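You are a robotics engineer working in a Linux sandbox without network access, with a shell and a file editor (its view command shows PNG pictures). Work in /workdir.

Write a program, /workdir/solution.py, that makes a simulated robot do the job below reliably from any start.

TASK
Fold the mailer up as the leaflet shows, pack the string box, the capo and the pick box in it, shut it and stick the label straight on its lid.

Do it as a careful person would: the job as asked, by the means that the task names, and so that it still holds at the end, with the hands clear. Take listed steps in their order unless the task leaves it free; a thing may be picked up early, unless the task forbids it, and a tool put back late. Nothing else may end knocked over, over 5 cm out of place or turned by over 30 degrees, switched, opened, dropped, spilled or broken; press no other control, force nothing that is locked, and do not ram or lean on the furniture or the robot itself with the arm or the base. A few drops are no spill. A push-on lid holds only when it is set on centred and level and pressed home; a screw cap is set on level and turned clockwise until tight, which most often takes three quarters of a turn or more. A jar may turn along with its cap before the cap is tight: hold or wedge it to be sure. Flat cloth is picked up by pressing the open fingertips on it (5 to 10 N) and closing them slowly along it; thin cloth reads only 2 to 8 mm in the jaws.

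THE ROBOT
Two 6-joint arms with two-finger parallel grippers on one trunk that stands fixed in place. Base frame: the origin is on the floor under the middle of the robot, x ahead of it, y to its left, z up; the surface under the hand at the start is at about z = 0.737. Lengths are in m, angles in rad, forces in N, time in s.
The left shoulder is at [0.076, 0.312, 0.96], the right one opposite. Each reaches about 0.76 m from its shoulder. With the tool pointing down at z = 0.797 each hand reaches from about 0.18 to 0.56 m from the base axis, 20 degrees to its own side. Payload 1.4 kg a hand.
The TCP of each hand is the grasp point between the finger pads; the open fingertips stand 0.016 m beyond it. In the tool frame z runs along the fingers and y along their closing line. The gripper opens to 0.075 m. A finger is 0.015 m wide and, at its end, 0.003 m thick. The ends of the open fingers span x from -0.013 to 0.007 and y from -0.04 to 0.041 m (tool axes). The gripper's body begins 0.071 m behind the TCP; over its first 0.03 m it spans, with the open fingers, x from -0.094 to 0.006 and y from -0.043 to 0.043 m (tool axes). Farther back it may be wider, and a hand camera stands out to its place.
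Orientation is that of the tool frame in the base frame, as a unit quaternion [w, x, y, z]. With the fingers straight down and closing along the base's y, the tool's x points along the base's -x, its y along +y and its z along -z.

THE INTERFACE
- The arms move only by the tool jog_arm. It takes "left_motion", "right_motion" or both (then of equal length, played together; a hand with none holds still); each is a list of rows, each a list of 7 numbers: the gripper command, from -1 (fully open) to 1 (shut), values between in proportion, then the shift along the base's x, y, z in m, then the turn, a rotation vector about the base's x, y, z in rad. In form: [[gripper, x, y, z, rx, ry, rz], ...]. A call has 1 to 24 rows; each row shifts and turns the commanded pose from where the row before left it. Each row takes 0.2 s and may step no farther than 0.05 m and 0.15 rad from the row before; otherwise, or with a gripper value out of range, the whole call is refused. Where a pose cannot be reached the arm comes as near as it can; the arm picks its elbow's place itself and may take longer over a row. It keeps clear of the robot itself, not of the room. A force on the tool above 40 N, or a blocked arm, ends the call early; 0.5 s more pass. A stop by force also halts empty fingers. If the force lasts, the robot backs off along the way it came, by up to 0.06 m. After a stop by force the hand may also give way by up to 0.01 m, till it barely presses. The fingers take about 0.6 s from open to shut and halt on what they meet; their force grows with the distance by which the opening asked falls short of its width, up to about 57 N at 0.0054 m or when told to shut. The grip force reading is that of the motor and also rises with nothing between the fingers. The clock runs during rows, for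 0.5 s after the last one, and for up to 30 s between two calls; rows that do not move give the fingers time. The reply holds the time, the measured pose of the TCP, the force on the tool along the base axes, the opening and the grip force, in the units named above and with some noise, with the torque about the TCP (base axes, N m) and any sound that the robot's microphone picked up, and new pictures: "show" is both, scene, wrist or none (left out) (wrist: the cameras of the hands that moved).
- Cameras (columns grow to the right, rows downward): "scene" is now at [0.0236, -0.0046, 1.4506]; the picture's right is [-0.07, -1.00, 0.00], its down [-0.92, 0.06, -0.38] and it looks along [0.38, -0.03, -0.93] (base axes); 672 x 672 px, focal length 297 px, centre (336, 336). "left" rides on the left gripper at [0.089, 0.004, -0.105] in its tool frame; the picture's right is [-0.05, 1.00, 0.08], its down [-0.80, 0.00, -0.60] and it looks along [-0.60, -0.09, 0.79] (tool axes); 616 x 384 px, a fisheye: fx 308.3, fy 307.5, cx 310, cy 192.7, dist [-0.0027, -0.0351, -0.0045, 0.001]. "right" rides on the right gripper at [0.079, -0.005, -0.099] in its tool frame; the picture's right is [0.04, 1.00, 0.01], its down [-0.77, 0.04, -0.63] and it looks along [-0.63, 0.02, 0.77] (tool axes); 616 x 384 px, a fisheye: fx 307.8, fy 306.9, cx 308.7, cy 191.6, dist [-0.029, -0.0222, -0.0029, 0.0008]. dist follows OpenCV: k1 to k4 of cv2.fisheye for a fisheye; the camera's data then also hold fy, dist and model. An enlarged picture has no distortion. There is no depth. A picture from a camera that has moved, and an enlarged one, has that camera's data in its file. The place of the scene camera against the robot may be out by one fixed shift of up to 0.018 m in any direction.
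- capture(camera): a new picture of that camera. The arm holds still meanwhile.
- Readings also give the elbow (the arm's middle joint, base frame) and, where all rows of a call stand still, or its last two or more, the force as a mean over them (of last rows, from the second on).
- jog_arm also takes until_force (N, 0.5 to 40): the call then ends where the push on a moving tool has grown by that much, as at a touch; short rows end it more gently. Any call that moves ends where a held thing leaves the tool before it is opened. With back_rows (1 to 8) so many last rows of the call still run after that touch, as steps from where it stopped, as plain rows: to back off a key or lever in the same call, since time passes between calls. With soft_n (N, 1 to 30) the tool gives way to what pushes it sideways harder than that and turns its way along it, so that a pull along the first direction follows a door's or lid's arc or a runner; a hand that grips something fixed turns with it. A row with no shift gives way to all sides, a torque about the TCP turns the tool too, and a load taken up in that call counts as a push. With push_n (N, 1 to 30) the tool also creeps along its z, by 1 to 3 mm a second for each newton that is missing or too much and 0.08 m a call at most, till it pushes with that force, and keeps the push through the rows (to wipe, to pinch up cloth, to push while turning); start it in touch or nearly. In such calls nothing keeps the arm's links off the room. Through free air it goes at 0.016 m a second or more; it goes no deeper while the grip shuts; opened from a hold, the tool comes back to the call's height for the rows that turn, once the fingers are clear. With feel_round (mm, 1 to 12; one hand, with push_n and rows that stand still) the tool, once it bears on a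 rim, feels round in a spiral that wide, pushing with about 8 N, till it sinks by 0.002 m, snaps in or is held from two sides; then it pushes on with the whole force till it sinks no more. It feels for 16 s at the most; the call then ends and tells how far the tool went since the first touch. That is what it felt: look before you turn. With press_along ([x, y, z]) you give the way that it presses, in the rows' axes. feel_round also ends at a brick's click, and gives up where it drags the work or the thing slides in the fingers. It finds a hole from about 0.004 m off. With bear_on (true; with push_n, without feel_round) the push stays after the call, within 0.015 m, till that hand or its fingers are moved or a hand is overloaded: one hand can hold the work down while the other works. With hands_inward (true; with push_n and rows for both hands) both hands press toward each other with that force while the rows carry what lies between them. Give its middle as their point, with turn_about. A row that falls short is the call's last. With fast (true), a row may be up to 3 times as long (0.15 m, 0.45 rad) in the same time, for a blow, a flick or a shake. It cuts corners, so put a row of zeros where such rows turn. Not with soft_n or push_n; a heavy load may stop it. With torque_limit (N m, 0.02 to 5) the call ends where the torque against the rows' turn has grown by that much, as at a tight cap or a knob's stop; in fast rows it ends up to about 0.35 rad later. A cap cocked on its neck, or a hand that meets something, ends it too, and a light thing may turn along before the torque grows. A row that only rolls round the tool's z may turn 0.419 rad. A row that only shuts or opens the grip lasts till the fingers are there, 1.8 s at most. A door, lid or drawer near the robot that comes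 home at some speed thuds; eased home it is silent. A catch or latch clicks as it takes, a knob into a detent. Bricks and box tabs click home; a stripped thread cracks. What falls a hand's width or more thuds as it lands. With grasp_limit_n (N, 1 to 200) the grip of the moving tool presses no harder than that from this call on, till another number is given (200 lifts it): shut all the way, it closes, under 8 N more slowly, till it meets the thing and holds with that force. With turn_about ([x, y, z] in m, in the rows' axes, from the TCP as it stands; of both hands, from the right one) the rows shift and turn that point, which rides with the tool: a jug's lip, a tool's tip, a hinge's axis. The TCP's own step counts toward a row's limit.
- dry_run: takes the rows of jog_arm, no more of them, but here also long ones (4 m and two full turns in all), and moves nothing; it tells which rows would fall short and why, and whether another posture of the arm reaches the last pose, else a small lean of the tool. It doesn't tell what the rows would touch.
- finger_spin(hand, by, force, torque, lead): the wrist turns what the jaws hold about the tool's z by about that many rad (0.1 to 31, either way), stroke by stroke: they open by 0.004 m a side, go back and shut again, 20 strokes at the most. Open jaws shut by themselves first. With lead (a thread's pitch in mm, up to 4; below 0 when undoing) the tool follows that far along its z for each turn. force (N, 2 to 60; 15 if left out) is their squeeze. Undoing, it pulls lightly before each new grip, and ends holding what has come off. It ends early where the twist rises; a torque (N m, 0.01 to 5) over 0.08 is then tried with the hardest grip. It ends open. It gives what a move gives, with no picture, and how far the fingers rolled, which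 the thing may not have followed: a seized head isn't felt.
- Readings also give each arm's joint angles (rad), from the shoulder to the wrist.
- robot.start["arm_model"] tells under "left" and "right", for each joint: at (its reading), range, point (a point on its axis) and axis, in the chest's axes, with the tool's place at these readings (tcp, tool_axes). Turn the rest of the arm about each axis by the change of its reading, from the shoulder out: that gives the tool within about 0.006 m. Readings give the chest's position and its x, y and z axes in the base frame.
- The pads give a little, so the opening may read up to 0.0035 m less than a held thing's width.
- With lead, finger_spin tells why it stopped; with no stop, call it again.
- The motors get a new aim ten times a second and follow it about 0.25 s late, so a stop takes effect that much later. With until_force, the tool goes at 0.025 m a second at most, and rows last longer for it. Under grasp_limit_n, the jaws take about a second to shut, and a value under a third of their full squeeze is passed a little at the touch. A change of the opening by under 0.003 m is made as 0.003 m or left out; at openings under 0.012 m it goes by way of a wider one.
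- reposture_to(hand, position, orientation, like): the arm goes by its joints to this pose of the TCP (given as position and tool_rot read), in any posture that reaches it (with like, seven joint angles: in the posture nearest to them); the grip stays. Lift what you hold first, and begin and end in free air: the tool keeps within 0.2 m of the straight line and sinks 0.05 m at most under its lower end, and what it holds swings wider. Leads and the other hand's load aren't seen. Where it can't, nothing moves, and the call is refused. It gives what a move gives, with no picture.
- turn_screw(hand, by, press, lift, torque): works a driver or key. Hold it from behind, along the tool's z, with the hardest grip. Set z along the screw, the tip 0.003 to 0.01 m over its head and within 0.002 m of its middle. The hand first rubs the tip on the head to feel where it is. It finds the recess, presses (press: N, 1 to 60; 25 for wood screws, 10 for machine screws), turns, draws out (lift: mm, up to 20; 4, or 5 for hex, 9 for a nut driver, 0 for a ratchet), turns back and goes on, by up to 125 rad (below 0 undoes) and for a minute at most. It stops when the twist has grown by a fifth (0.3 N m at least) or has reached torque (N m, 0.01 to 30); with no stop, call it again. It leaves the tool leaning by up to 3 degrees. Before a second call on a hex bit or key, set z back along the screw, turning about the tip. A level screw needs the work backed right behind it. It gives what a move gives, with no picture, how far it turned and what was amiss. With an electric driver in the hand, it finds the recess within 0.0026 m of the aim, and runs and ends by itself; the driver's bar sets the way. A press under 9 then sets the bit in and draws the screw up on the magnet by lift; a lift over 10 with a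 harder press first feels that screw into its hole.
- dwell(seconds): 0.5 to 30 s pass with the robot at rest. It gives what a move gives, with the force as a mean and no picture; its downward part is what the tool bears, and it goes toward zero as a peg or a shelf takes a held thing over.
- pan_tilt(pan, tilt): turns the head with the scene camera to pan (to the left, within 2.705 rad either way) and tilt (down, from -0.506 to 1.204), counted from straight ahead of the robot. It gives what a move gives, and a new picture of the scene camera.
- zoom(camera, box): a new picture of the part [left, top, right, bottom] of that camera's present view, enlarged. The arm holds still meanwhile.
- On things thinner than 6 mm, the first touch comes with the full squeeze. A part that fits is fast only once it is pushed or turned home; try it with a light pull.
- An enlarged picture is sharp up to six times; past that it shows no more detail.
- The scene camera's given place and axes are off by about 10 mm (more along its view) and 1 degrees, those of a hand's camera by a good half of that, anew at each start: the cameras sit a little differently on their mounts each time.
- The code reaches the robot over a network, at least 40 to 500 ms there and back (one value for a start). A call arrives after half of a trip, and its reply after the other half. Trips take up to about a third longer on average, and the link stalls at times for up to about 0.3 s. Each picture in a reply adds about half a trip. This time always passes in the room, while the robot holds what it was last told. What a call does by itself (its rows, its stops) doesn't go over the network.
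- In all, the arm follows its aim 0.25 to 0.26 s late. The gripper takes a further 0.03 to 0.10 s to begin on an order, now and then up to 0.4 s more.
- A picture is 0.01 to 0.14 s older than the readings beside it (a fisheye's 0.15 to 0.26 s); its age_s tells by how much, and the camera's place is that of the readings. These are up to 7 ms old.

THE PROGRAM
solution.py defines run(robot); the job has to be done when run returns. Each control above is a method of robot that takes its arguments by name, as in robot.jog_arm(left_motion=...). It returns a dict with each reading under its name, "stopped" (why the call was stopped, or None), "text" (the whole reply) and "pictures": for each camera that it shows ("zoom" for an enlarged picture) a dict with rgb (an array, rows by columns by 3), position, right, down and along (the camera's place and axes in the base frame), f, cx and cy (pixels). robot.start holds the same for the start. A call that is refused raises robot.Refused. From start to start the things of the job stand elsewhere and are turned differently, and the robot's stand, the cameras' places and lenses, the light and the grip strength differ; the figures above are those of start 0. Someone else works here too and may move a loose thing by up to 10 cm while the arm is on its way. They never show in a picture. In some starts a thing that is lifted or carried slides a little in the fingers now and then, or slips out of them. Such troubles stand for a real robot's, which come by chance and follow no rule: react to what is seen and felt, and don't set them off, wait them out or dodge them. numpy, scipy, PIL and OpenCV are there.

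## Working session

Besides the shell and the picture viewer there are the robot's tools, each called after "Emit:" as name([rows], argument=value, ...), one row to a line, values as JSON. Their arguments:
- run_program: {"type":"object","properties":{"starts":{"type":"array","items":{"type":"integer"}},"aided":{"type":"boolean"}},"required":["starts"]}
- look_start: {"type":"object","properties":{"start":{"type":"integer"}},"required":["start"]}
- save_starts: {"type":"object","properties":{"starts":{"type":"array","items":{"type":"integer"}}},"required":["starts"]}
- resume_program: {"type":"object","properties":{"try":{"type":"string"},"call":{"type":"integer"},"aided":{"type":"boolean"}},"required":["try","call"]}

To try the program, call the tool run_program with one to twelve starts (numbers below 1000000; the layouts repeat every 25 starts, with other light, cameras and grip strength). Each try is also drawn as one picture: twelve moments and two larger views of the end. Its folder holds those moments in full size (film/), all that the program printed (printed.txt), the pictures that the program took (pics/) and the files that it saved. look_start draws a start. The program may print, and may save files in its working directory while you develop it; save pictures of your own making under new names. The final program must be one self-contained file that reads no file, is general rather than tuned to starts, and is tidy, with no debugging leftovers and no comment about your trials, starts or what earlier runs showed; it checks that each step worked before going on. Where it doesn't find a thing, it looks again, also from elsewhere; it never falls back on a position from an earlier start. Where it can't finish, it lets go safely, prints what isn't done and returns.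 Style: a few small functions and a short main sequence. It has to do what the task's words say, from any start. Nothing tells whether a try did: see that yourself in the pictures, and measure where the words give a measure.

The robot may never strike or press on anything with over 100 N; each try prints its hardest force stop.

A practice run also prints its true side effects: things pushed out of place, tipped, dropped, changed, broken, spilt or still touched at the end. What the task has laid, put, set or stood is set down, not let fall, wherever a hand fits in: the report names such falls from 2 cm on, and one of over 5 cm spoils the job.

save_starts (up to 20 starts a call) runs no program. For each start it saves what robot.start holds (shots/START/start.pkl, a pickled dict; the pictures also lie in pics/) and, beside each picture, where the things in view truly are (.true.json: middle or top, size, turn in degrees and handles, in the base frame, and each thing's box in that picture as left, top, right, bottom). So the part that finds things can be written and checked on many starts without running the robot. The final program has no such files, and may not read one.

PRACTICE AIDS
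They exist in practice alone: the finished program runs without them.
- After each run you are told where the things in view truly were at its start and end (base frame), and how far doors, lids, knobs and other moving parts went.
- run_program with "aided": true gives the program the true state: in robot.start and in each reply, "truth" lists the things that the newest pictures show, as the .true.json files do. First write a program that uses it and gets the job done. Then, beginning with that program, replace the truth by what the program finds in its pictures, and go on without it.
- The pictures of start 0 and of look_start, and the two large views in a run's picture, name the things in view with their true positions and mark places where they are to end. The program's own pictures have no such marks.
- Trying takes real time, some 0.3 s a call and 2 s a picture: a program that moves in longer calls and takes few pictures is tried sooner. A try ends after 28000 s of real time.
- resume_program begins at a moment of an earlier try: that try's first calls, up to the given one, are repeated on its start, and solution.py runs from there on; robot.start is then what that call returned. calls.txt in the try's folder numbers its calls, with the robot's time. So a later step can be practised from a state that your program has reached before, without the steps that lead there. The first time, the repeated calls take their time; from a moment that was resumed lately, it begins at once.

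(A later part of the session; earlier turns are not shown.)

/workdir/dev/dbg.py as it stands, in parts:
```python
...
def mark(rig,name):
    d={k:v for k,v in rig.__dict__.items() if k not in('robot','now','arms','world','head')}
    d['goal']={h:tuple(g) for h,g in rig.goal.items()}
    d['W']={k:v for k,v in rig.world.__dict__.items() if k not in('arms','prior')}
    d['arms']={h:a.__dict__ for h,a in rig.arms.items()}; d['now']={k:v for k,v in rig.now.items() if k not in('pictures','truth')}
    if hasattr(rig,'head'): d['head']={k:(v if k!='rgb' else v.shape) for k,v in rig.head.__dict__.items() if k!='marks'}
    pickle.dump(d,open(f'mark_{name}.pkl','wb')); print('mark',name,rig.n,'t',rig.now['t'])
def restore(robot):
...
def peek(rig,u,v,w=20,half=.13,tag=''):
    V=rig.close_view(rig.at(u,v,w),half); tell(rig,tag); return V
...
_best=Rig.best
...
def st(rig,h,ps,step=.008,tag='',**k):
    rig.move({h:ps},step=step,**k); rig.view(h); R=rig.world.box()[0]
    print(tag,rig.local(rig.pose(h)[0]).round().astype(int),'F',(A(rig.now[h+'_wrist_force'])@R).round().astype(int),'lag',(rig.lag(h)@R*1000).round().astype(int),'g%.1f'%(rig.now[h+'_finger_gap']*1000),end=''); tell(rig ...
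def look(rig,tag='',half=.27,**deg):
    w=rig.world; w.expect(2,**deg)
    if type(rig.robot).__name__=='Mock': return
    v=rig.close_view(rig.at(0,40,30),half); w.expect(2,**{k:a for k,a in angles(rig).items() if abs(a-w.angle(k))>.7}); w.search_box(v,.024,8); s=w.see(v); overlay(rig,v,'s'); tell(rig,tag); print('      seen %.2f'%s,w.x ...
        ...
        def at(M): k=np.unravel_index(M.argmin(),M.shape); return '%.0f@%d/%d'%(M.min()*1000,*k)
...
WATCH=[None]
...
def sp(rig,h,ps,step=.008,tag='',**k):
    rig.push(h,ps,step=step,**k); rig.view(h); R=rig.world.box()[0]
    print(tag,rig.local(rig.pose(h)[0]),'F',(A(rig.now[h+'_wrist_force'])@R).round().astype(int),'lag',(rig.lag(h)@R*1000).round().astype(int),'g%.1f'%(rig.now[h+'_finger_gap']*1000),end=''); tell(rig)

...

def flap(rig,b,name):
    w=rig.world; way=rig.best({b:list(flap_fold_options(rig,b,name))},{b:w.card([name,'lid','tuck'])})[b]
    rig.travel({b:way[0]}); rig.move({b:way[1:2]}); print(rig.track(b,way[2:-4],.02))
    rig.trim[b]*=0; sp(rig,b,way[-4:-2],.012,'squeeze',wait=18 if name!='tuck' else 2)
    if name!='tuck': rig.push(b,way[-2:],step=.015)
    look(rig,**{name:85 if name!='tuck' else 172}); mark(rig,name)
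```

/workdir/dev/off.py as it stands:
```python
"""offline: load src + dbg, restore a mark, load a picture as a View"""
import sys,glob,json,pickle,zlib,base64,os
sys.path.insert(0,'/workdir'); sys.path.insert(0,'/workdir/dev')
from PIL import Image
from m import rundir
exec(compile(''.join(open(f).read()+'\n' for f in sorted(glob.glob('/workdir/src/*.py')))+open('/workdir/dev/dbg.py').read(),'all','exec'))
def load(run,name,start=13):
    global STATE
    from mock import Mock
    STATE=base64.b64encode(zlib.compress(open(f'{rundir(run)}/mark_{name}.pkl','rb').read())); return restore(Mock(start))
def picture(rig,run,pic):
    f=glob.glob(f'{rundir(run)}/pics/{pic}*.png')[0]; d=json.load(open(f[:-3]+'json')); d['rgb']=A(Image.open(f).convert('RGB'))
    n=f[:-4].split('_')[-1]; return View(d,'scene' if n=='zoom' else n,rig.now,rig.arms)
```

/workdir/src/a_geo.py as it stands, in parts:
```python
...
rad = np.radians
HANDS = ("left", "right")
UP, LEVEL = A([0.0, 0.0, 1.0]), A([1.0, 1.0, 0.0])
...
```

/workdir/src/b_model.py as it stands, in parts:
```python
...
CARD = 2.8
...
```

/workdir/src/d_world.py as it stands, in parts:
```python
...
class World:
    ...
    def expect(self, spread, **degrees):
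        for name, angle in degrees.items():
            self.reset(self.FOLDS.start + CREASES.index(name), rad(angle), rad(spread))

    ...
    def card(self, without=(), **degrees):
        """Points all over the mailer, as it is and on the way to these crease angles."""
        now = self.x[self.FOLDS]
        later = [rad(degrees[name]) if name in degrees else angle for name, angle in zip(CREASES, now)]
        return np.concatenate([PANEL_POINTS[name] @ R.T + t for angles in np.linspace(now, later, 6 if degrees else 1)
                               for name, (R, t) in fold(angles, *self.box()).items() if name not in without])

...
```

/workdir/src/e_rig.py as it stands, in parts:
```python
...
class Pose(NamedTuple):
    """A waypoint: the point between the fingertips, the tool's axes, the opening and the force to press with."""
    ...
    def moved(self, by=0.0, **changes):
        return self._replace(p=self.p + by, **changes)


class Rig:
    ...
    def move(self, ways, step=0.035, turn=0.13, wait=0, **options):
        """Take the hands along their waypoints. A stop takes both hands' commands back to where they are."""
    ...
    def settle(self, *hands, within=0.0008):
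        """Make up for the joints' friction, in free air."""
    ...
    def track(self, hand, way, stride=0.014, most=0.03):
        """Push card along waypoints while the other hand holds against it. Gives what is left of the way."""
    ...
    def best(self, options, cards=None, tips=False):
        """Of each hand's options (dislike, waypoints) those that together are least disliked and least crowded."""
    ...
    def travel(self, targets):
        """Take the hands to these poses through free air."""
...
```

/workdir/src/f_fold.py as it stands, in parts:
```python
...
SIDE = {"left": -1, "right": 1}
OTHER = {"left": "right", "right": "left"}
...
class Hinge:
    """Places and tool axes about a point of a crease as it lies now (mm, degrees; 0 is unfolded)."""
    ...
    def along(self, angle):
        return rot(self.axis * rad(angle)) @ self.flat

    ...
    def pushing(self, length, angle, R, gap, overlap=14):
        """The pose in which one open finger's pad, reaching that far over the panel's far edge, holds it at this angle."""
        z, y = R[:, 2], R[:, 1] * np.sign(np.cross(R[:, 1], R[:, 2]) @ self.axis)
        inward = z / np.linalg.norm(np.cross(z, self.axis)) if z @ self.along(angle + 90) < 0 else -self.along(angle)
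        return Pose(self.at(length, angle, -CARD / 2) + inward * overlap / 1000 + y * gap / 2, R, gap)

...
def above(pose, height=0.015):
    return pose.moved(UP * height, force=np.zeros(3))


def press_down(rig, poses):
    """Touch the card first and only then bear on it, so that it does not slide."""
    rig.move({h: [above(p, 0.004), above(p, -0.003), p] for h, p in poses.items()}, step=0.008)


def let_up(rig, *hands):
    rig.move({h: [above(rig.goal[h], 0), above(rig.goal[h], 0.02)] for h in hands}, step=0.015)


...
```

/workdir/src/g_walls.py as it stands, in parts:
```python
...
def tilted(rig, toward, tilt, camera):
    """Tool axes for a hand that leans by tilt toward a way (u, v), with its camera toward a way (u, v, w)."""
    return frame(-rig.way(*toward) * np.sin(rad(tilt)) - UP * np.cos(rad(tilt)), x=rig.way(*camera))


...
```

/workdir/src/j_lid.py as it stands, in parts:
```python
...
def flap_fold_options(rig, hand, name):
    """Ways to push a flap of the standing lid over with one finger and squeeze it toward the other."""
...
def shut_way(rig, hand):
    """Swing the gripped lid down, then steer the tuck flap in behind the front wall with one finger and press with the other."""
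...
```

Emit:
resume_program(try="073_start13", call=378, aided=true)

```text
start 13: the program ran to its end; ended at 721 s after 104 calls; force stops 0; side effects: none; picture: runs/076_start13/film.png
truly, at the start (base frame, m): mailer middle [0.399, 0.083, 0.751], turned -89.0 degrees; string box middle [0.335, 0.376, 0.764], turned -79.0 degrees; mailer inside top [0.403, 0.083, 0.753], turned -89.0 degrees; capo middle [0.419, 0.398, 0.765], turned -76.0 degrees; pick box middle [0.491, 0.401, 0.765], turned -145.0 degrees; label middle [0.572, -0.274, 0.825], turned -74.0 degrees; mailer right front ear middle [0.313, -0.04, 0.751], turned to -0.0 degrees (shut 90.0, open 0.0); mailer left inner wall middle [0.397, 0.27, 0.751], turned to 0.0 degrees (shut 90.0, open 0.0); mailer left wall top middle [0.398, 0.24, 0.751], turned to 0.0 degrees (shut 90.0, open 0.0); mailer front wall middle [0.31, 0.082, 0.751], turned to 0.0 degrees (shut 90.0, open 0.0); mailer left front ear middle [0.31, 0.204, 0.751], turned to -0.0 degrees (shut 90.0, open 0.0); mailer left outer wall middle [0.398, 0.209, 0.751], turned to 0.0 degrees (shut 90.0, open 0.0); spares tray middle [0.419, 0.398, 0.755], turned -76.0 degrees; mailer right outer wall middle [0.4, -0.043, 0.751], turned to 0.0 degrees (shut 90.0, open 0.0); mailer right wall top middle [0.401, -0.074, 0.751], turned to 0.0 degrees (shut 90.0, open 0.0); mailer right inner wall middle [0.401, -0.104, 0.751], turned to 0.0 degrees (shut 90.0, open 0.0)
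truly, at the end (base frame, m): mailer middle [0.229, 0.228, 0.751], turned -86.0 degrees; string box middle [0.24, 0.176, 0.762], turned -176.0 degrees; mailer inside top [0.233, 0.228, 0.753], turned -86.0 degrees; capo middle [0.227, 0.24, 0.764], turned -171.0 degrees; pick box middle [0.206, 0.292, 0.763], turned -170.0 degrees; label middle [0.572, -0.274, 0.825], turned -74.0 degrees; mailer left lid wing middle [0.257, 0.334, 0.863], turned to 33.7 degrees (shut 90.0, open 0.0); mailer left wall top middle [0.223, 0.323, 0.806], turned to 92.7 degrees (shut 90.0, open 0.0); mailer tuck flap middle [0.236, 0.228, 0.927], turned to 62.3 degrees (shut 90.0, open 0.0); mailer lid middle [0.274, 0.231, 0.864], turned to 13.3 degrees (shut 90.0, open 0.0); mailer left inner wall middle [0.224, 0.319, 0.779], turned to 87.5 degrees (shut 90.0, open 0.0); mailer back wall middle [0.29, 0.232, 0.779], turned to 91.2 degrees (shut 90.0, open 0.0); mailer front wall middle [0.168, 0.224, 0.778], turned to 89.5 degrees (shut 90.0, open 0.0); mailer right lid wing middle [0.262, 0.136, 0.861], turned to 69.4 degrees (shut 90.0, open 0.0); spares tray middle [0.408, 0.422, 0.755], turned -85.0 degrees; mailer right wall top middle [0.235, 0.133, 0.806], turned to 95.1 degrees (shut 90.0, open 0.0)
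truly, parts that move: mailer right front ear turns from 90 (shut) to 0 (open) degrees: -0 at the start, -0 to 89.5 on the way, 89.5 at the end; mailer left inner wall turns from 90 (shut) to 0 (open) degrees: 0 at the start, 0 to 90.5 on the way, 87.5 at the end; mailer left wall top turns from 90 (shut) to 0 (open) degrees: 0 at the start, 0 to 92.7 on the way, 92.7 at the end; mailer front wall turns from 90 (shut) to 0 (open) degrees: 0 at the start, 0 to 89.5 on the way, 89.5 at the end; mailer left front ear turns from 90 (shut) to 0 (open) degrees: -0 at the start, -0 to -0 on the way, -0 at the end; mailer left outer wall turns from 90 (shut) to 0 (open) degrees: 0 at the start, 0 to 89.5 on the way, 89.5 at the end; mailer right outer wall turns from 90 (shut) to 0 (open) degrees: 0 at the start, 0 to 89.5 on the way, 89.5 at the end; mailer right wall top turns from 90 (shut) to 0 (open) degrees: 0 at the start, 0 to 95.6 on the way, 95.1 at the end
 2] trim [ 24 -18  -2] d [ 5 -6]  416   
0.0223988139738769
squeeze [-81.   70.5 114.8] F [-9  1  2] lag [ 36 -20   3] g27.5  418  box [440  85 752 -97   0] wingR=2
  420  box [423  99 751 -93   0] wingL=48
      seen 0.93 [420.6  94.1 751.2] -94.2
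mark wingL 420 t 637.3
  plan cost 0.6 room 19 0.0s l d0.6 [ -5  86 251] tilt 46@-111 cam@-11
0.025481143972790006
squeeze [  5.2  51.8 136. ] F [ 0 -1  1] lag [-3 -1  2] g39.7  435  box [441  99 751 -97   0] tuck=54 wingL=42 wingR=1
  436   
      seen 0.91 [438.1  93.2 751.2] -98.5
mark tuck 436 t 660.8
  438  box [444  96 752 -95   1] 
      seen 0.86 [441.6  90.6 751.2] -95.5
  plan cost 0.9 room 19 0.0s r d0.8 [158  94 127] tilt 75@-41 cam@-29
0.0024991977902011557
squeeze [ 46.1  40.6 107.9] F [-1  1 -1] lag [-6  5  9] g40.3  451  box [441  93 754 -93   2] front=90 tuck=48 wingR=74
  453   
      seen 0.70 [439.6  88.9 751.2] -93.9
mark wingR 453 t 688.5
  455   
      seen 0.80 [439.6  89.4 751.2] -93.5
mark ready 455 t 693.4
  plan cost 0.2 room 19 0.0s l d0.0 [ -3  12 126] tilt 25@-128 cam@-6
0 [  0  24 134] F [ 1 -1  7] lag [ -9 -25 -24] g32.6  457  box [439  94 752 -94   1] lid=16 tuck=55
1 [  3  13 126] F [0 2 6] lag [-13 -38 -42] g33.0  459   innerL=88 innerR=86 lid=27 topR=94 tuck=66
2 [  5  11 133] F [-1  4 10] lag [-14 -47 -76] g33.3  461  box [431  94 752 -94   1] topL=93 topR=96 tuck=87 wingL=40
3 [  7  11 133] F [-3 -2 10] lag [ -4 -37 -60] g32.6  463  box [428  92 751 -93   0] tuck=84 wingR=72
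4 [  8   3 120] F [0 1 7] lag [-15 -39 -43] g40.3  465  box [430  91 751 -94   0] tuck=76
5 [  7  -5 117] F [ 1 -2  8] lag [-14 -32 -33] g38.7  467   tuck=64
6 [  8  -4 117] F [ 0 -4 11] lag [-15 -39 -43] g38.7  469   tuck=66
7 [  9   1 118] F [-1 -5 13] lag [-16 -49 -55] g39.0  471   tuck=70
8 [  7 -25  97] F [-1  0  6] lag [-14 -37 -24] g60.5  473  box [ 412   91  751 -101    0] back=91 lid=26 tuck=81 wingL=38 wingR=70
9 [  7 -27  95] F [ 1  0 13] lag [-15 -49 -37] g60.5  475   lid=27
  ! 476 stopped in row 3 (left hand): the held thing left the tool; the commanded pose is now the measured one ['stopped in r..opped in row 3 (left hand): the held thing left the tool; the commanded pose is now the measured one']
10 [ -2 -28  80] F [  1 -10  32] lag [-27 -83 -64] g60.2  478   tuck=84
11 [ -4 -60 100] F [0 2 3] lag [  1 -12   3] g61.1  480  box [ 373  102  752 -104    0] lid=21 tuck=81
  482  box [229 228 751 -86   0] lid=13 tuck=62 wingL=34
      seen 0.00 [463.6  85.4 751.2] -97.5
mark shut 482 t 720.8
```

```bash
cd /workdir && head -24 runs/076*/printed.txt
```

```text
  plan cost 3.7 room 19 0.0s l d3.6 [-158   97  136] tilt 54@-138 cam@-144
[-137   95  103] e [-4 -1  4] F [-1  3  0] trim [-3 -1  3] d [0 2]  382  box [443  92 751 -96   0] back=90 bearR=90 fearR=90 innerR=97 lid=7 outerL=90 outerR=90 topL=90 topR=82 wingL=10 wingR=3
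[-141   78  102] e [0 1 4] F [-2  3  0] trim [-3  0  7] d [-2 -5]  384  box [436  93 751 -94   0] wingL=14 wingR=5
[-141   56  103] e [1 4 4] F [-2  1  0] trim [-2  3 10] d [ -4 -11]  386  box [430  95 752 -92   1] wingL=25
[-131   41  113] e [-4  1  2] F [-2  3 -2] trim [-5  4 12] d [ -5 -13]  388  box [431  96 754 -92   1] innerL=90 wingL=49
[-122   36  122] e [-2 -4 -5] F [-3  2 -1] trim [-7  0  8] d [ -5 -13]  390   wingL=63
[-114   42  124] e [ 5 -5 -6] F [-3  0  0] trim [-2 -4  2] d [ -5 -15]  392  box [429  96 753 -93   1] wingL=60
[-107   51  126] e [ 11 -10  -8] F [-4  0  0] trim [  6 -12  -4] d [ -5 -14]  394  box [431  96 753 -94   1] wingL=62
[-100   57  124] e [ 12 -12  -6] F [-6  0  2] trim [ 16 -21  -9] d [ -4 -13]  396   
[-92  59 124] e [ 12 -10  -6] F [-10  -1   4] trim [ 19 -21 -10] d [ -1 -10]  398  box [431  91 752 -94   0] wingL=65
[-85  64 119] e [ 14 -11  -1] F [-9 -1  4] trim [ 20 -21  -7] d [  0 -10]  400  box [431  89 752 -93   0] wingL=72
[-79  67 119] e [ 15 -12  -1] F [-10  -2   3] trim [ 22 -20  -5] d [ 4 -7]  402  box [432  86 752 -93   0] wingL=70
[-78  70 119] e [ 18 -12  -1] F [-11  -2   2] trim [ 23 -19  -4] d [ 4 -7]  404  box [434  86 752 -94   0] wingL=72
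[-78  71 120] e [ 18 -13  -1] F [-11  -1   2] trim [ 24 -18  -3] d [ 4 -7]  406   lid=5
[-78  71 120] e [ 18 -13  -1] F [-12   0   2] trim [ 24 -18  -3] d [ 4 -6]  408   wingL=74
[-78  72 120] e [ 18 -13  -1] F [-12  -1   2] trim [ 24 -18  -2] d [ 4 -6]  410   
[-78  72 119] e [ 18 -13  -1] F [-12   0   3] trim [ 24 -18  -2] d [ 4 -6]  412   
[-78  72 119] e [ 18 -13  -1] F [-12   0   1] trim [ 24 -18  -2] d [ 5 -6]  414   
[-78  72 119] e [ 18 -13  -1] F [-12  -1   2] trim [ 24 -18  -2] d [ 5 -6]  416   
0.0223988139738769
squeeze [-81.   70.5 114.8] F [-9  1  2] lag [ 36 -20   3] g27.5  418  box [440  85 752 -97   0] wingR=2
  420  box [423  99 751 -93   0] wingL=48
      seen 0.93 [420.6  94.1 751.2] -94.2
mark wingL 420 t 637.3
```

```bash
cd /workdir && cat > dev/x25.py <<'E'
def run(robot):
    rig=restore(robot); w=rig.world; b,a=HANDS
    way=rig.best({b:list(flap_fold_options(rig,b,'tuck'))},{b:w.card(['lid','tuck'])})[b]
    rig.move({b:[above(way[6],.03)]}); print(rig.track(b,way[6:-4],.02)); rig.trim[b]*=0; sp(rig,b,way[-4:-2],.012,'squeeze',wait=2)
    g=rig.goal[a].moved(force=np.zeros(3)); rig.move({a:[g.moved(gap=.05),g.moved(-.1*g.R[:,2],gap=.05)]},step=.02); look(rig); mark(rig,'ready')
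    way=rig.best({b:[(0,shut_way(rig,b))]},{b:w.card(['lid','tuck'])})[b]
    for k in range(len(way)): st(rig,b,way[k:k+1],.012,str(k),wait=10*(k==len(way)-2))
    look(rig,lid=90); mark(rig,'shut')
E
./mo x25 075 tuck
```

```text
resume 075_start13 call 396
  plan cost 0.6 room 19 0.0s l d0.6 [ -5  80 252] tilt 48@-110 cam@-11
  plan cost 0.0 room 19 0.0s l d0.0 [  0  32 132] tilt 25@-128 cam@-5
mock calls 33 t 24.4
```

Emit:
resume_program(try="075_start13", call=396, aided=true)

```text
start 13: the program ran to its end; ended at 672 s after 38 calls; force stops 0; side effects: pa mailer lid is still touched; picture: runs/077_start13/film.png
truly, at the start (base frame, m): mailer middle [0.399, 0.083, 0.751], turned -89.0 degrees; string box middle [0.335, 0.376, 0.764], turned -79.0 degrees; mailer inside top [0.403, 0.083, 0.753], turned -89.0 degrees; capo middle [0.419, 0.398, 0.765], turned -76.0 degrees; pick box middle [0.491, 0.401, 0.765], turned -145.0 degrees; label middle [0.572, -0.274, 0.825], turned -74.0 degrees; mailer right front ear middle [0.313, -0.04, 0.751], turned to -0.0 degrees (shut 90.0, open 0.0); mailer left inner wall middle [0.397, 0.27, 0.751], turned to 0.0 degrees (shut 90.0, open 0.0); mailer left wall top middle [0.398, 0.24, 0.751], turned to 0.0 degrees (shut 90.0, open 0.0); mailer front wall middle [0.31, 0.082, 0.751], turned to 0.0 degrees (shut 90.0, open 0.0); mailer left front ear middle [0.31, 0.204, 0.751], turned to -0.0 degrees (shut 90.0, open 0.0); mailer left outer wall middle [0.398, 0.209, 0.751], turned to 0.0 degrees (shut 90.0, open 0.0); spares tray middle [0.419, 0.398, 0.755], turned -76.0 degrees; mailer right outer wall middle [0.4, -0.043, 0.751], turned to 0.0 degrees (shut 90.0, open 0.0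); mailer right wall top middle [0.401, -0.074, 0.751], turned to 0.0 degrees (shut 90.0, open 0.0); mailer right inner wall middle [0.401, -0.104, 0.751], turned to 0.0 degrees (shut 90.0, open 0.0)
truly, at the end (base frame, m): mailer middle [0.427, 0.105, 0.751], turned -99.0 degrees; string box middle [0.422, 0.052, 0.762], turned 170.0 degrees; capo middle [0.426, 0.117, 0.764], turned 176.0 degrees; pick box middle [0.419, 0.172, 0.763], turned 176.0 degrees; label middle [0.572, -0.274, 0.825], turned -74.0 degrees; mailer tuck flap middle [0.376, 0.113, 0.841], turned to 102.0 degrees (shut 90.0, open 0.0); mailer lid middle [0.434, 0.103, 0.835], turned to 59.5 degrees (shut 90.0, open 0.0); mailer front wall middle [0.366, 0.115, 0.778], turned to 89.4 degrees (shut 90.0, open 0.0); mailer right wall top middle [0.411, 0.011, 0.806], turned to 95.1 degrees (shut 90.0, open 0.0); mailer right lid wing middle [0.417, -0.002, 0.84], turned to -10.9 degrees (shut 90.0, open 0.0); mailer left lid wing middle [0.452, 0.209, 0.84], turned to -10.9 degrees (shut 90.0, open 0.0); mailer right front ear middle [0.377, 0.017, 0.778], turned to 89.5 degrees (shut 90.0, open 0.0); mailer left front ear middle [0.408, 0.204, 0.778], turned to 89.5 degrees (shut 90.0, open 0.0); mailer right inner wall middle [0.411, 0.014, 0.778], turned to 84.7 degrees (shut 90.0, open 0.0); mailer left inner wall middle [0.442, 0.195, 0.778], turned to 85.3 degrees (shut 90.0, open 0.0); mailer right outer wall middle [0.41, 0.008, 0.779], turned to 89.5 degrees (shut 90.0, open 0.0)
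truly, parts that move: mailer right front ear turns from 90 (shut) to 0 (open) degrees: -0 at the start, -0 to 89.5 on the way, 89.5 at the end; mailer left inner wall turns from 90 (shut) to 0 (open) degrees: 0 at the start, 0 to 90.5 on the way, 85.3 at the end; mailer left wall top turns from 90 (shut) to 0 (open) degrees: 0 at the start, 0 to 95.1 on the way, 95.1 at the end; mailer front wall turns from 90 (shut) to 0 (open) degrees: 0 at the start, 0 to 89.5 on the way, 89.4 at the end; mailer left front ear turns from 90 (shut) to 0 (open) degrees: -0 at the start, -0 to 89.5 on the way, 89.5 at the end; mailer left outer wall turns from 90 (shut) to 0 (open) degrees: 0 at the start, 0 to 0 on the way, 0 at the end; mailer right outer wall turns from 90 (shut) to 0 (open) degrees: 0 at the start, 0 to 89.5 on the way, 89.5 at the end; mailer right wall top turns from 90 (shut) to 0 (open) degrees: 0 at the start, 0 to 95.1 on the way, 95.1 at the end
  plan cost 0.6 room 19 0.0s l d0.6 [ -5  80 252] tilt 48@-110 cam@-11
0.006359605495588912
squeeze [  5.3  53.9 136.8] F [ 0 -1  2] lag [-5  1  0] g7.4  405  box [ 451   95  751 -100    0] back=90 fearR=90 innerL=90 innerR=97 lid=7 outerR=90 topL=90 topR=82 tuck=172
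  407   
      seen 0.92 [449.   89.  751.2] -100.3
mark ready 407 t 646.0
  plan cost 0.0 room 19 0.0s l d0.0 [  1  33 133] tilt 24@-130 cam@-5
0 [  5  31 131] F [0 0 4] lag [ -9  -9 -15] g7.0  409   front=89 lid=19
1 [  6   7 115] F [ 1 -2  4] lag [-10 -14 -18] g7.0  411  box [455  93 751 -99   0] lid=39 wingR=-2
2 [ 6 -8 97] F [0 0 3] lag [ -9 -15 -21] g7.0  413   innerR=90 lid=57 topL=92 topR=90 wingL=-5 wingR=-8
3 [  8 -12  89] F [-1  0  2] lag [ -1 -14 -15] g30.4  415   tuck=145 wingR=-5
4 [  6 -18  93] F [1 0 2] lag [ -9 -18 -16] g38.4  417  box [452  93 751 -99   0] lid=50 tuck=133 wingL=-1 wingR=-1
5 [  5 -22  95] F [ 1 -1  1] lag [ -8 -15 -11] g38.1  419  box [450  94 751 -99   0] tuck=129
  ! 420 stopped in row 1 (left hand): the held thing left the tool; the commanded pose is now the measured one ['stopped in r..opped in row 1 (left hand): the held thing left the tool; the commanded pose is now the measured one']
6 [  5 -27  91] F [0 0 3] lag [ -7 -16 -18] g38.1  423  box [448  95 751 -99   0] lid=54 tuck=127 wingR=-4
7 [  4 -31  82] F [0 0 4] lag [ -6 -16 -20] g38.1  425   innerR=86 lid=62 topL=94 topR=93 wingL=-6 wingR=-7
8 [  4 -42  84] F [0 1 3] lag [ -6 -19 -13] g60.5  427  box [446  96 751 -99   0] fearL=90 tuck=104
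9 [  5 -48  72] F [1 2 4] lag [ -8 -27 -14] g60.5  429   innerL=85 lid=71 topR=95 wingL=-12 wingR=-12
10 [ -2 -62  50] F [ 0  1 10] lag [-17 -47 -34] g60.2  431  box [439 101 751 -99   0] lid=89 tuck=102 wingL=-25 wingR=-25
11 [ -1 -73  97] F [-1  1  0] lag [2 2 5] g60.2  433  box [427 105 751 -99   0] lid=60 wingL=-11 wingR=-11
  434   
      seen 0.86 [423.6  99.  751.2] -100.7
mark shut 434 t 670.7
```

```bash
cd /workdir && python3 m.py 077 400 3 484-520:left 490-520:zoom
```

```text
runs/077_start13 7 (1200, 898)
```

View /tmp/a.png

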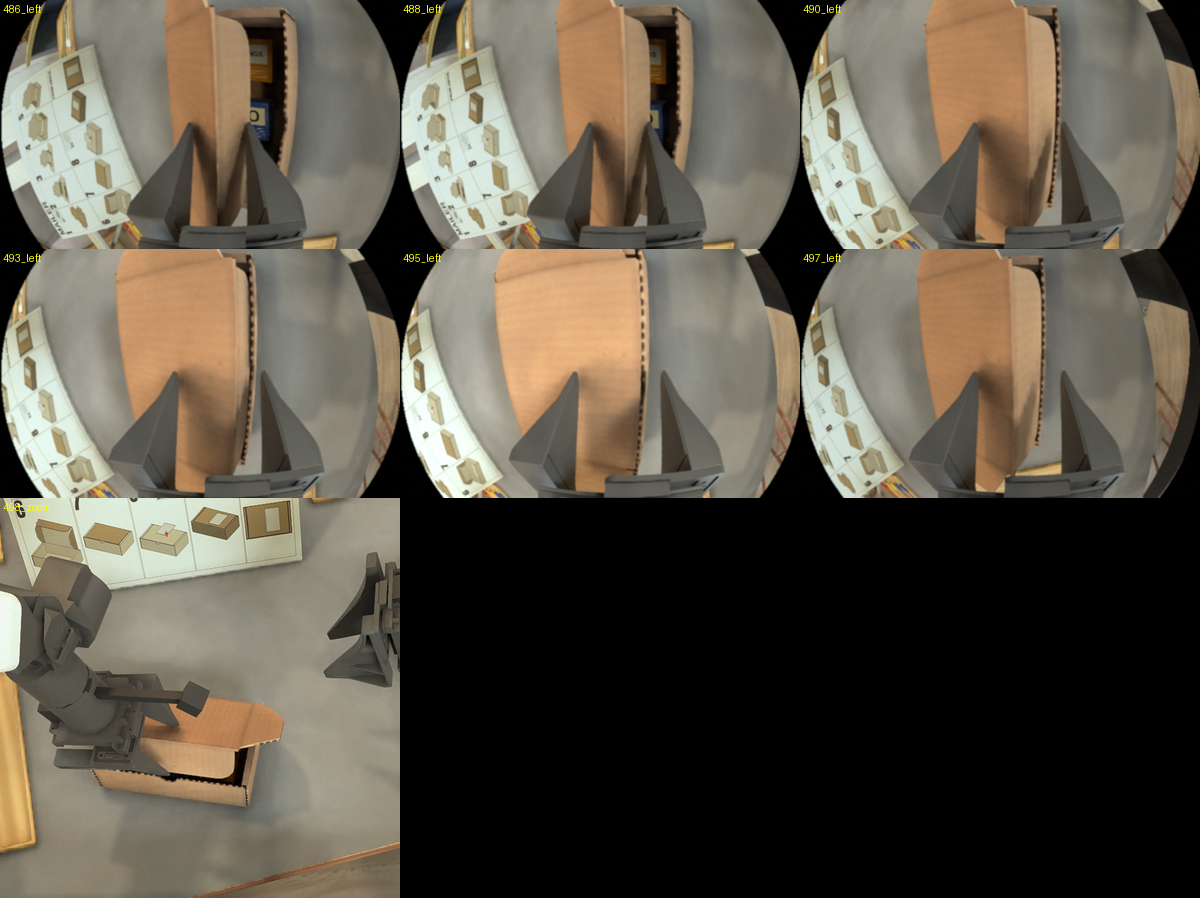

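```bash
cd /workdir && cp src/j_lid.py dev/old_lid.py && cat > src/j_lid.py <<'E'
# ---------------------------------------------------------------- the lid

def backstop_options(rig, hand):
    """Ways to stand the shut fingers on the table right behind the back wall."""
    s = SIDE[hand]
    for u, tilt, away in product((38, 48), (44, 52), (0.02, 0.15)):
        stop = Pose(rig.at(s * u, 74, 1), tilted(rig, (s, away), tilt, (0, -1, 0)), 0.0, -10 * UP)
        yield u / 10 - 3.8 + 5 * away, [above(stop, 0.02).moved(rig.way(s, 0.4) * far) for far in (0.09, 0.01)] + [stop]


def twist_options(rig, hand, name, peak):
    """Ways to take a flap of the standing lid by its faces and bend it. The upper finger takes the tuck flap farther."""
    s, start = SIDE[hand], rig.world.angle(name)
    places, leans, most = ((0, -s * 25), (0, s * 15, s * 30), (68, 80)) if name == "tuck" else ((192,), (-s * 25, -s * 36), (peak,))
    for place, lean, camera, far in product(places, leans, (1, -1), most):
        hinge = Hinge(rig, name, place)

        def held(angle, radius=28, gap=0.0):
            return Pose(hinge.at(radius, angle), hinge.tool(angle, lean, camera), gap)
        way = [held(start, 75, 0.05), held(start, gap=0.05)] + [held(angle) for angle in np.linspace(start, far, 6)]
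        if far < peak:
            way += [hinge.pushing(48, angle, way[-1].R, gap, 20).moved(force=4.5 * hinge.along(angle + 90)) for angle, gap in ((far, 0.014), (peak, 0.03))]
        yield (lean / 25) ** 2 + (most[-1] - far) / 6, way + [held(0.6 * peak, gap=way[-1].gap), held(0.6 * peak, gap=0.04), held(0.6 * peak, 75, 0.04)]


def shut_options(rig, hand):
    """Ways to lead the lid down with one finger on it and the other on the tuck flap, steering that in behind the front wall."""
    s = SIDE[hand]
    for u, lean, camera, first in product((45,), (0, 12, 24, 34), (1, -1), (5, 20)):
        lid, tuck, way = Hinge(rig, "lid", -s * u), Hinge(rig, "lid", -s * u), []
        a, b = rig.world.angle("lid"), rig.world.angle("tuck")
        for angle, bend, tool, force in ((a, b, first, 0), (a + 6, 82, first, 2), (26, 92, first, 3), (45, 98, 6, 3.5),
                                         (58, 108, 16, 4), (66, 110, 23, 4), (74, 106, 28, 4)):
            tuck.point, R = lid.at(119.5, angle), lid.tool(tool, s * lean, camera)
            way.append(Pose(tuck.at(32, angle + bend, -CARD / 2) - 0.021 * lid.along(tool + 90), R, 0.042, -force * lid.along(angle)))
        way += [lid.pushing(119.5, angle, lid.tool(8, s * lean, camera), 0.062, 32).moved(force=-3 * UP) for angle in (78, 91)]
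        yield (lean / 20) ** 2 + first / 10, [above(way[0], 0.035)] + way + [above(way[-1], 0.07)]
E
python3 - <<'E'
s=open('dev/dbg.py').read()
s=s[:s.index("def flap(rig,b,name)")]+'''def twist(rig,b,name,peak,stop=False):
    w=rig.world; a=OTHER[b]
    ways=rig.best({b:list(twist_options(rig,b,name,peak)),**({a:list(backstop_options(rig,a))} if stop else {})},{b:w.card([name]),a:w.card(['back'])})
    rig.travel({h:ways[h][0] for h in ways}); way=ways[b]
    if stop: rig.move({a:ways[a][1:2]}); rig.settle(a,within=.0015); press_down(rig,{a:ways[a][2]})
    st(rig,b,way[1:3],.015,'pinch',wait=3,grasp_limit_n=200); st(rig,b,way[3:-3],.012,'twist',wait=15); peek(rig,0,30,80,.22); rig.move({b:way[-3:]},step=.015)
    look(rig,**{name:.58*peak}); mark(rig,name); return ways.get(a)
def shut(rig,b):
    w=rig.world; way=rig.best({b:list(shut_options(rig,b))},{b:w.card(['lid','tuck'])})[b]
    rig.travel({b:way[0]}); rig.move({b:way[1:2]}); WATCH[0]='hand'; print(rig.track(b,way[2:-3],.016)); WATCH[0]=None
    for k in(-3,-2): st(rig,b,[way[k]],.01,str(k),wait=10*(k==-2))
    rig.settle(b); st(rig,b,[way[-2]],.01,wait=10)
    rig.trim[b]*=0; st(rig,b,way[-1:],.02); look(rig,lid=90,tuck=90); mark(rig,'shut')
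'''
open('dev/dbg.py','w').write(s)
E
cat > dev/x26.py <<'E'
def run(robot):
    rig=restore(robot); w=rig.world; L,R=HANDS; w.expect(4,lid=5,tuck=0); look(rig)
    back=twist(rig,R,'wingR',122,True); let_up(rig,L); rig.trim[L]*=0; rig.move({L:back[:1]})
    back=twist(rig,L,'wingL',122,True); twist(rig,L,'tuck',105); shut(rig,L)
E
./mo x26 073 packed
```

```text
resume 073_start13 call 375
  why r 2 cost 2.8 d2.1 slack 143@7/3 table 99@10/26 robot 19@0/28 card 22@7/23 | [ 95  34 131] tilt 56@-74 cam@-72 > [109 -11 129] tilt 56@-74 cam@-72
  why r 0 cost inf d1.0 slack 2@7/3 table 69@10/26 robot 19@0/28 card 26@7/26 | [ 95  34 131] tilt 67@-73 cam@-71 > [109 -11 129] tilt 67@-73 cam@-72
  why r 3 cost inf d2.1 slack -1075@4/5 table 98@10/22 robot 19@0/28 card 29@7/3 | [ 95  34 131] tilt 56@-74 cam@108 > [109 -11 129] tilt 56@-74 cam@108
  why r 1 cost inf d1.0 slack -1077@4/5 table 75@10/22 robot 5@10/39 feeder 20@0/23 card 23@7/23 | [ 95  34 131] tilt 67@-73 cam@109 > [109 -11 129] tilt 67@-73 cam@108
  why l 0 cost inf d0.1 slack -127@0/3 table 6@2/2 robot 13@0/29 card 1@1/18 | [-47  78  21] tilt 44@179 cam@-91 > [-38  74   1] tilt 44@179 cam@-91
  why l 4 cost inf d1.1 slack -142@0/3 table 6@2/2 robot 13@0/29 card -1@1/18 | [-57  78  21] tilt 44@179 cam@-91 > [-48  74   1] tilt 44@179 cam@-91
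  why l 2 cost inf d0.1 slack -182@0/3 table 4@2/2 robot 5@2/30 card -4@1/18 | [-47  78  21] tilt 52@179 cam@-91 > [-38  74   1] tilt 52@179 cam@-91
  why l 6 cost inf d1.1 slack -201@0/3 table 5@2/2 robot 6@2/30 card -7@1/18 | [-57  78  21] tilt 52@179 cam@-91 > [-48  74   1] tilt 52@179 cam@-91
ERROR Trouble('the arms have no room for this move') [('run', 1339), ('twist', 1324)]
```

```bash
cd /workdir && cat > /tmp/t.py <<'E'
exec(open('/workdir/dev/off.py').read())
rig=load('073','packed'); w=rig.world; L,R=HANDS; rig.obstacles={'robot':rig.obstacles['robot']}
def cost(o,c):
    try: _best(rig,{h:list(x) for h,x in o.items()},c); return '%3.0f'%min(rig.verdict[0],99)
    except Trouble: return '  -'
for x in(.36,.40,.44):
  for y in(-.08,-.04,0,.04,.08):
    s=''
    for yaw in(-100,-90,-80):
        w.x[w.BOX][[0,1,5]]=x,y,rad(yaw); w.expect(1,lid=3,tuck=0,wingL=0,wingR=0)
        s+=cost({R:twist_options(rig,R,'wingR',122),L:backstop_options(rig,L)},{R:w.card(['wingR']),L:w.card(['back'])}); w.expect(1,wingR=70)
        s+=cost({L:twist_options(rig,L,'wingL',122),R:backstop_options(rig,R)},{L:w.card(['wingL']),R:w.card(['back'])}); w.expect(1,wingL=70)
        s+=cost({L:twist_options(rig,L,'tuck',105),R:backstop_options(rig,R)},{L:w.card(['tuck']),R:w.card(['back'])}); w.expect(1,tuck=60)
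        s+=cost({L:shut_options(rig,L),R:backstop_options(rig,R)},{L:w.card(['tuck','lid']),R:w.card(['back'])})+'  |'
    print(x,'%5.2f'%y,s)
E
python3 /tmp/t.py
```

```text
0.36 -0.08   -  2  -  4  |  -  -  -  4  | 10  -  5  5  |
0.36 -0.04   -  2  7  4  |  -  -  6  4  |  3  -  4  4  |
0.36  0.00   -  3  5  4  |  -  -  4  3  |  3  -  4  3  |
0.36  0.04   -  3  4  3  |  -  -  4  3  |  2  -  4  3  |
0.36  0.08   -  -  4  3  |  -  -  4  3  |  2  -  5  3  |
0.4 -0.08   -  2  -  6  |  3  2  -  6  |  -  -  -  -  |
0.4 -0.04   -  2  -  4  |  2  2  -  4  |  5  -  -  -  |
0.4  0.00   -  3  6  4  |  2  2  8  4  |  3  -  -  -  |
0.4  0.04   -  6  5  4  |  2  2  6  4  |  2  -  -  -  |
0.4  0.08   -  -  5  3  |  2  3  4  4  |  2  -  -  -  |
0.44 -0.08   -  2  -  -  |  5  -  -  -  |  -  -  -  -  |
0.44 -0.04   -  4  -  6  |  3  4  -  7  |  -  -  -  -  |
0.44  0.00   -  -  -  4  |  3  2  6  5  | 10  -  -  -  |
0.44  0.04   -  -  -  4  |  4  2  5  5  |  4  -  -  -  |
0.44  0.08   -  -  -  4  |  -  4  5  4  |  2  -  -  -  |
```

```bash
cd /workdir && ls && ls dev src && wc -l src/* dev/dbg.py && cat mo mk.py
```

```text
dev
m.py
mk.py
mo
mont.py
pics
runs
shots
solution.py
src
start0
dev:
base.py
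cal1.py
cal2.py
cal3.py
cal4.py
dbg.py
e1.py
e2.py
e3.py
fr.py
lib.py
mock.py
off.py
old_lid.py
probe.py
reach.py
rect.py
tips.py
top.py
vis.py
x1.py
x10.py
x11.py
x12.py
x13.py
x14.py
x15.py
x16.py
x17.py
x18.py
x19.py
x2.py
x20.py
x21.py
x22.py
x23.py
x24.py
x25.py
x26.py
x3.py
x4.py
x5.py
x6.py
x7.py
x8.py
x9.py

src:
a_geo.py
b_model.py
c_arm.py
d_world.py
e_rig.py
f_fold.py
g_walls.py
h_sides.py
i_pack.py
j_lid.py
   57 src/a_geo.py
   81 src/b_model.py
  141 src/c_arm.py
  267 src/d_world.py
  237 src/e_rig.py
  126 src/f_fold.py
   64 src/g_walls.py
   96 src/h_sides.py
   37 src/i_pack.py
   37 src/j_lid.py
  181 dev/dbg.py
 1324 total
#!/bin/sh
./mk.py "$@" && python3 dev/mock.py ${S:-13} | grep -E "plan|mock|ERR|!|why"
#!/usr/bin/env python3
# mk.py EXP [RUN MARK]: build solution.py from src + dev/dbg.py + dev/EXP.py (+ embedded state)
import sys,glob,os,pickle,zlib,base64
from m import rundir
s=''.join(open(f).read()+'\n' for f in sorted(glob.glob('src/*.py')))+open('dev/dbg.py').read()+'\n'
if len(sys.argv)>2:
    d=rundir(sys.argv[2]); b=open(f'{d}/mark_{sys.argv[3]}.pkl','rb').read()
    s+='STATE=%r\n'%base64.b64encode(zlib.compress(b)); print('resume',os.path.basename(d),'call',pickle.loads(b)['n'])
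else: s+='STATE=None\n'
s+=open(f'dev/{sys.argv[1]}.py').read()
open('solution.py','w').write(s); compile(s,'s','exec')
```

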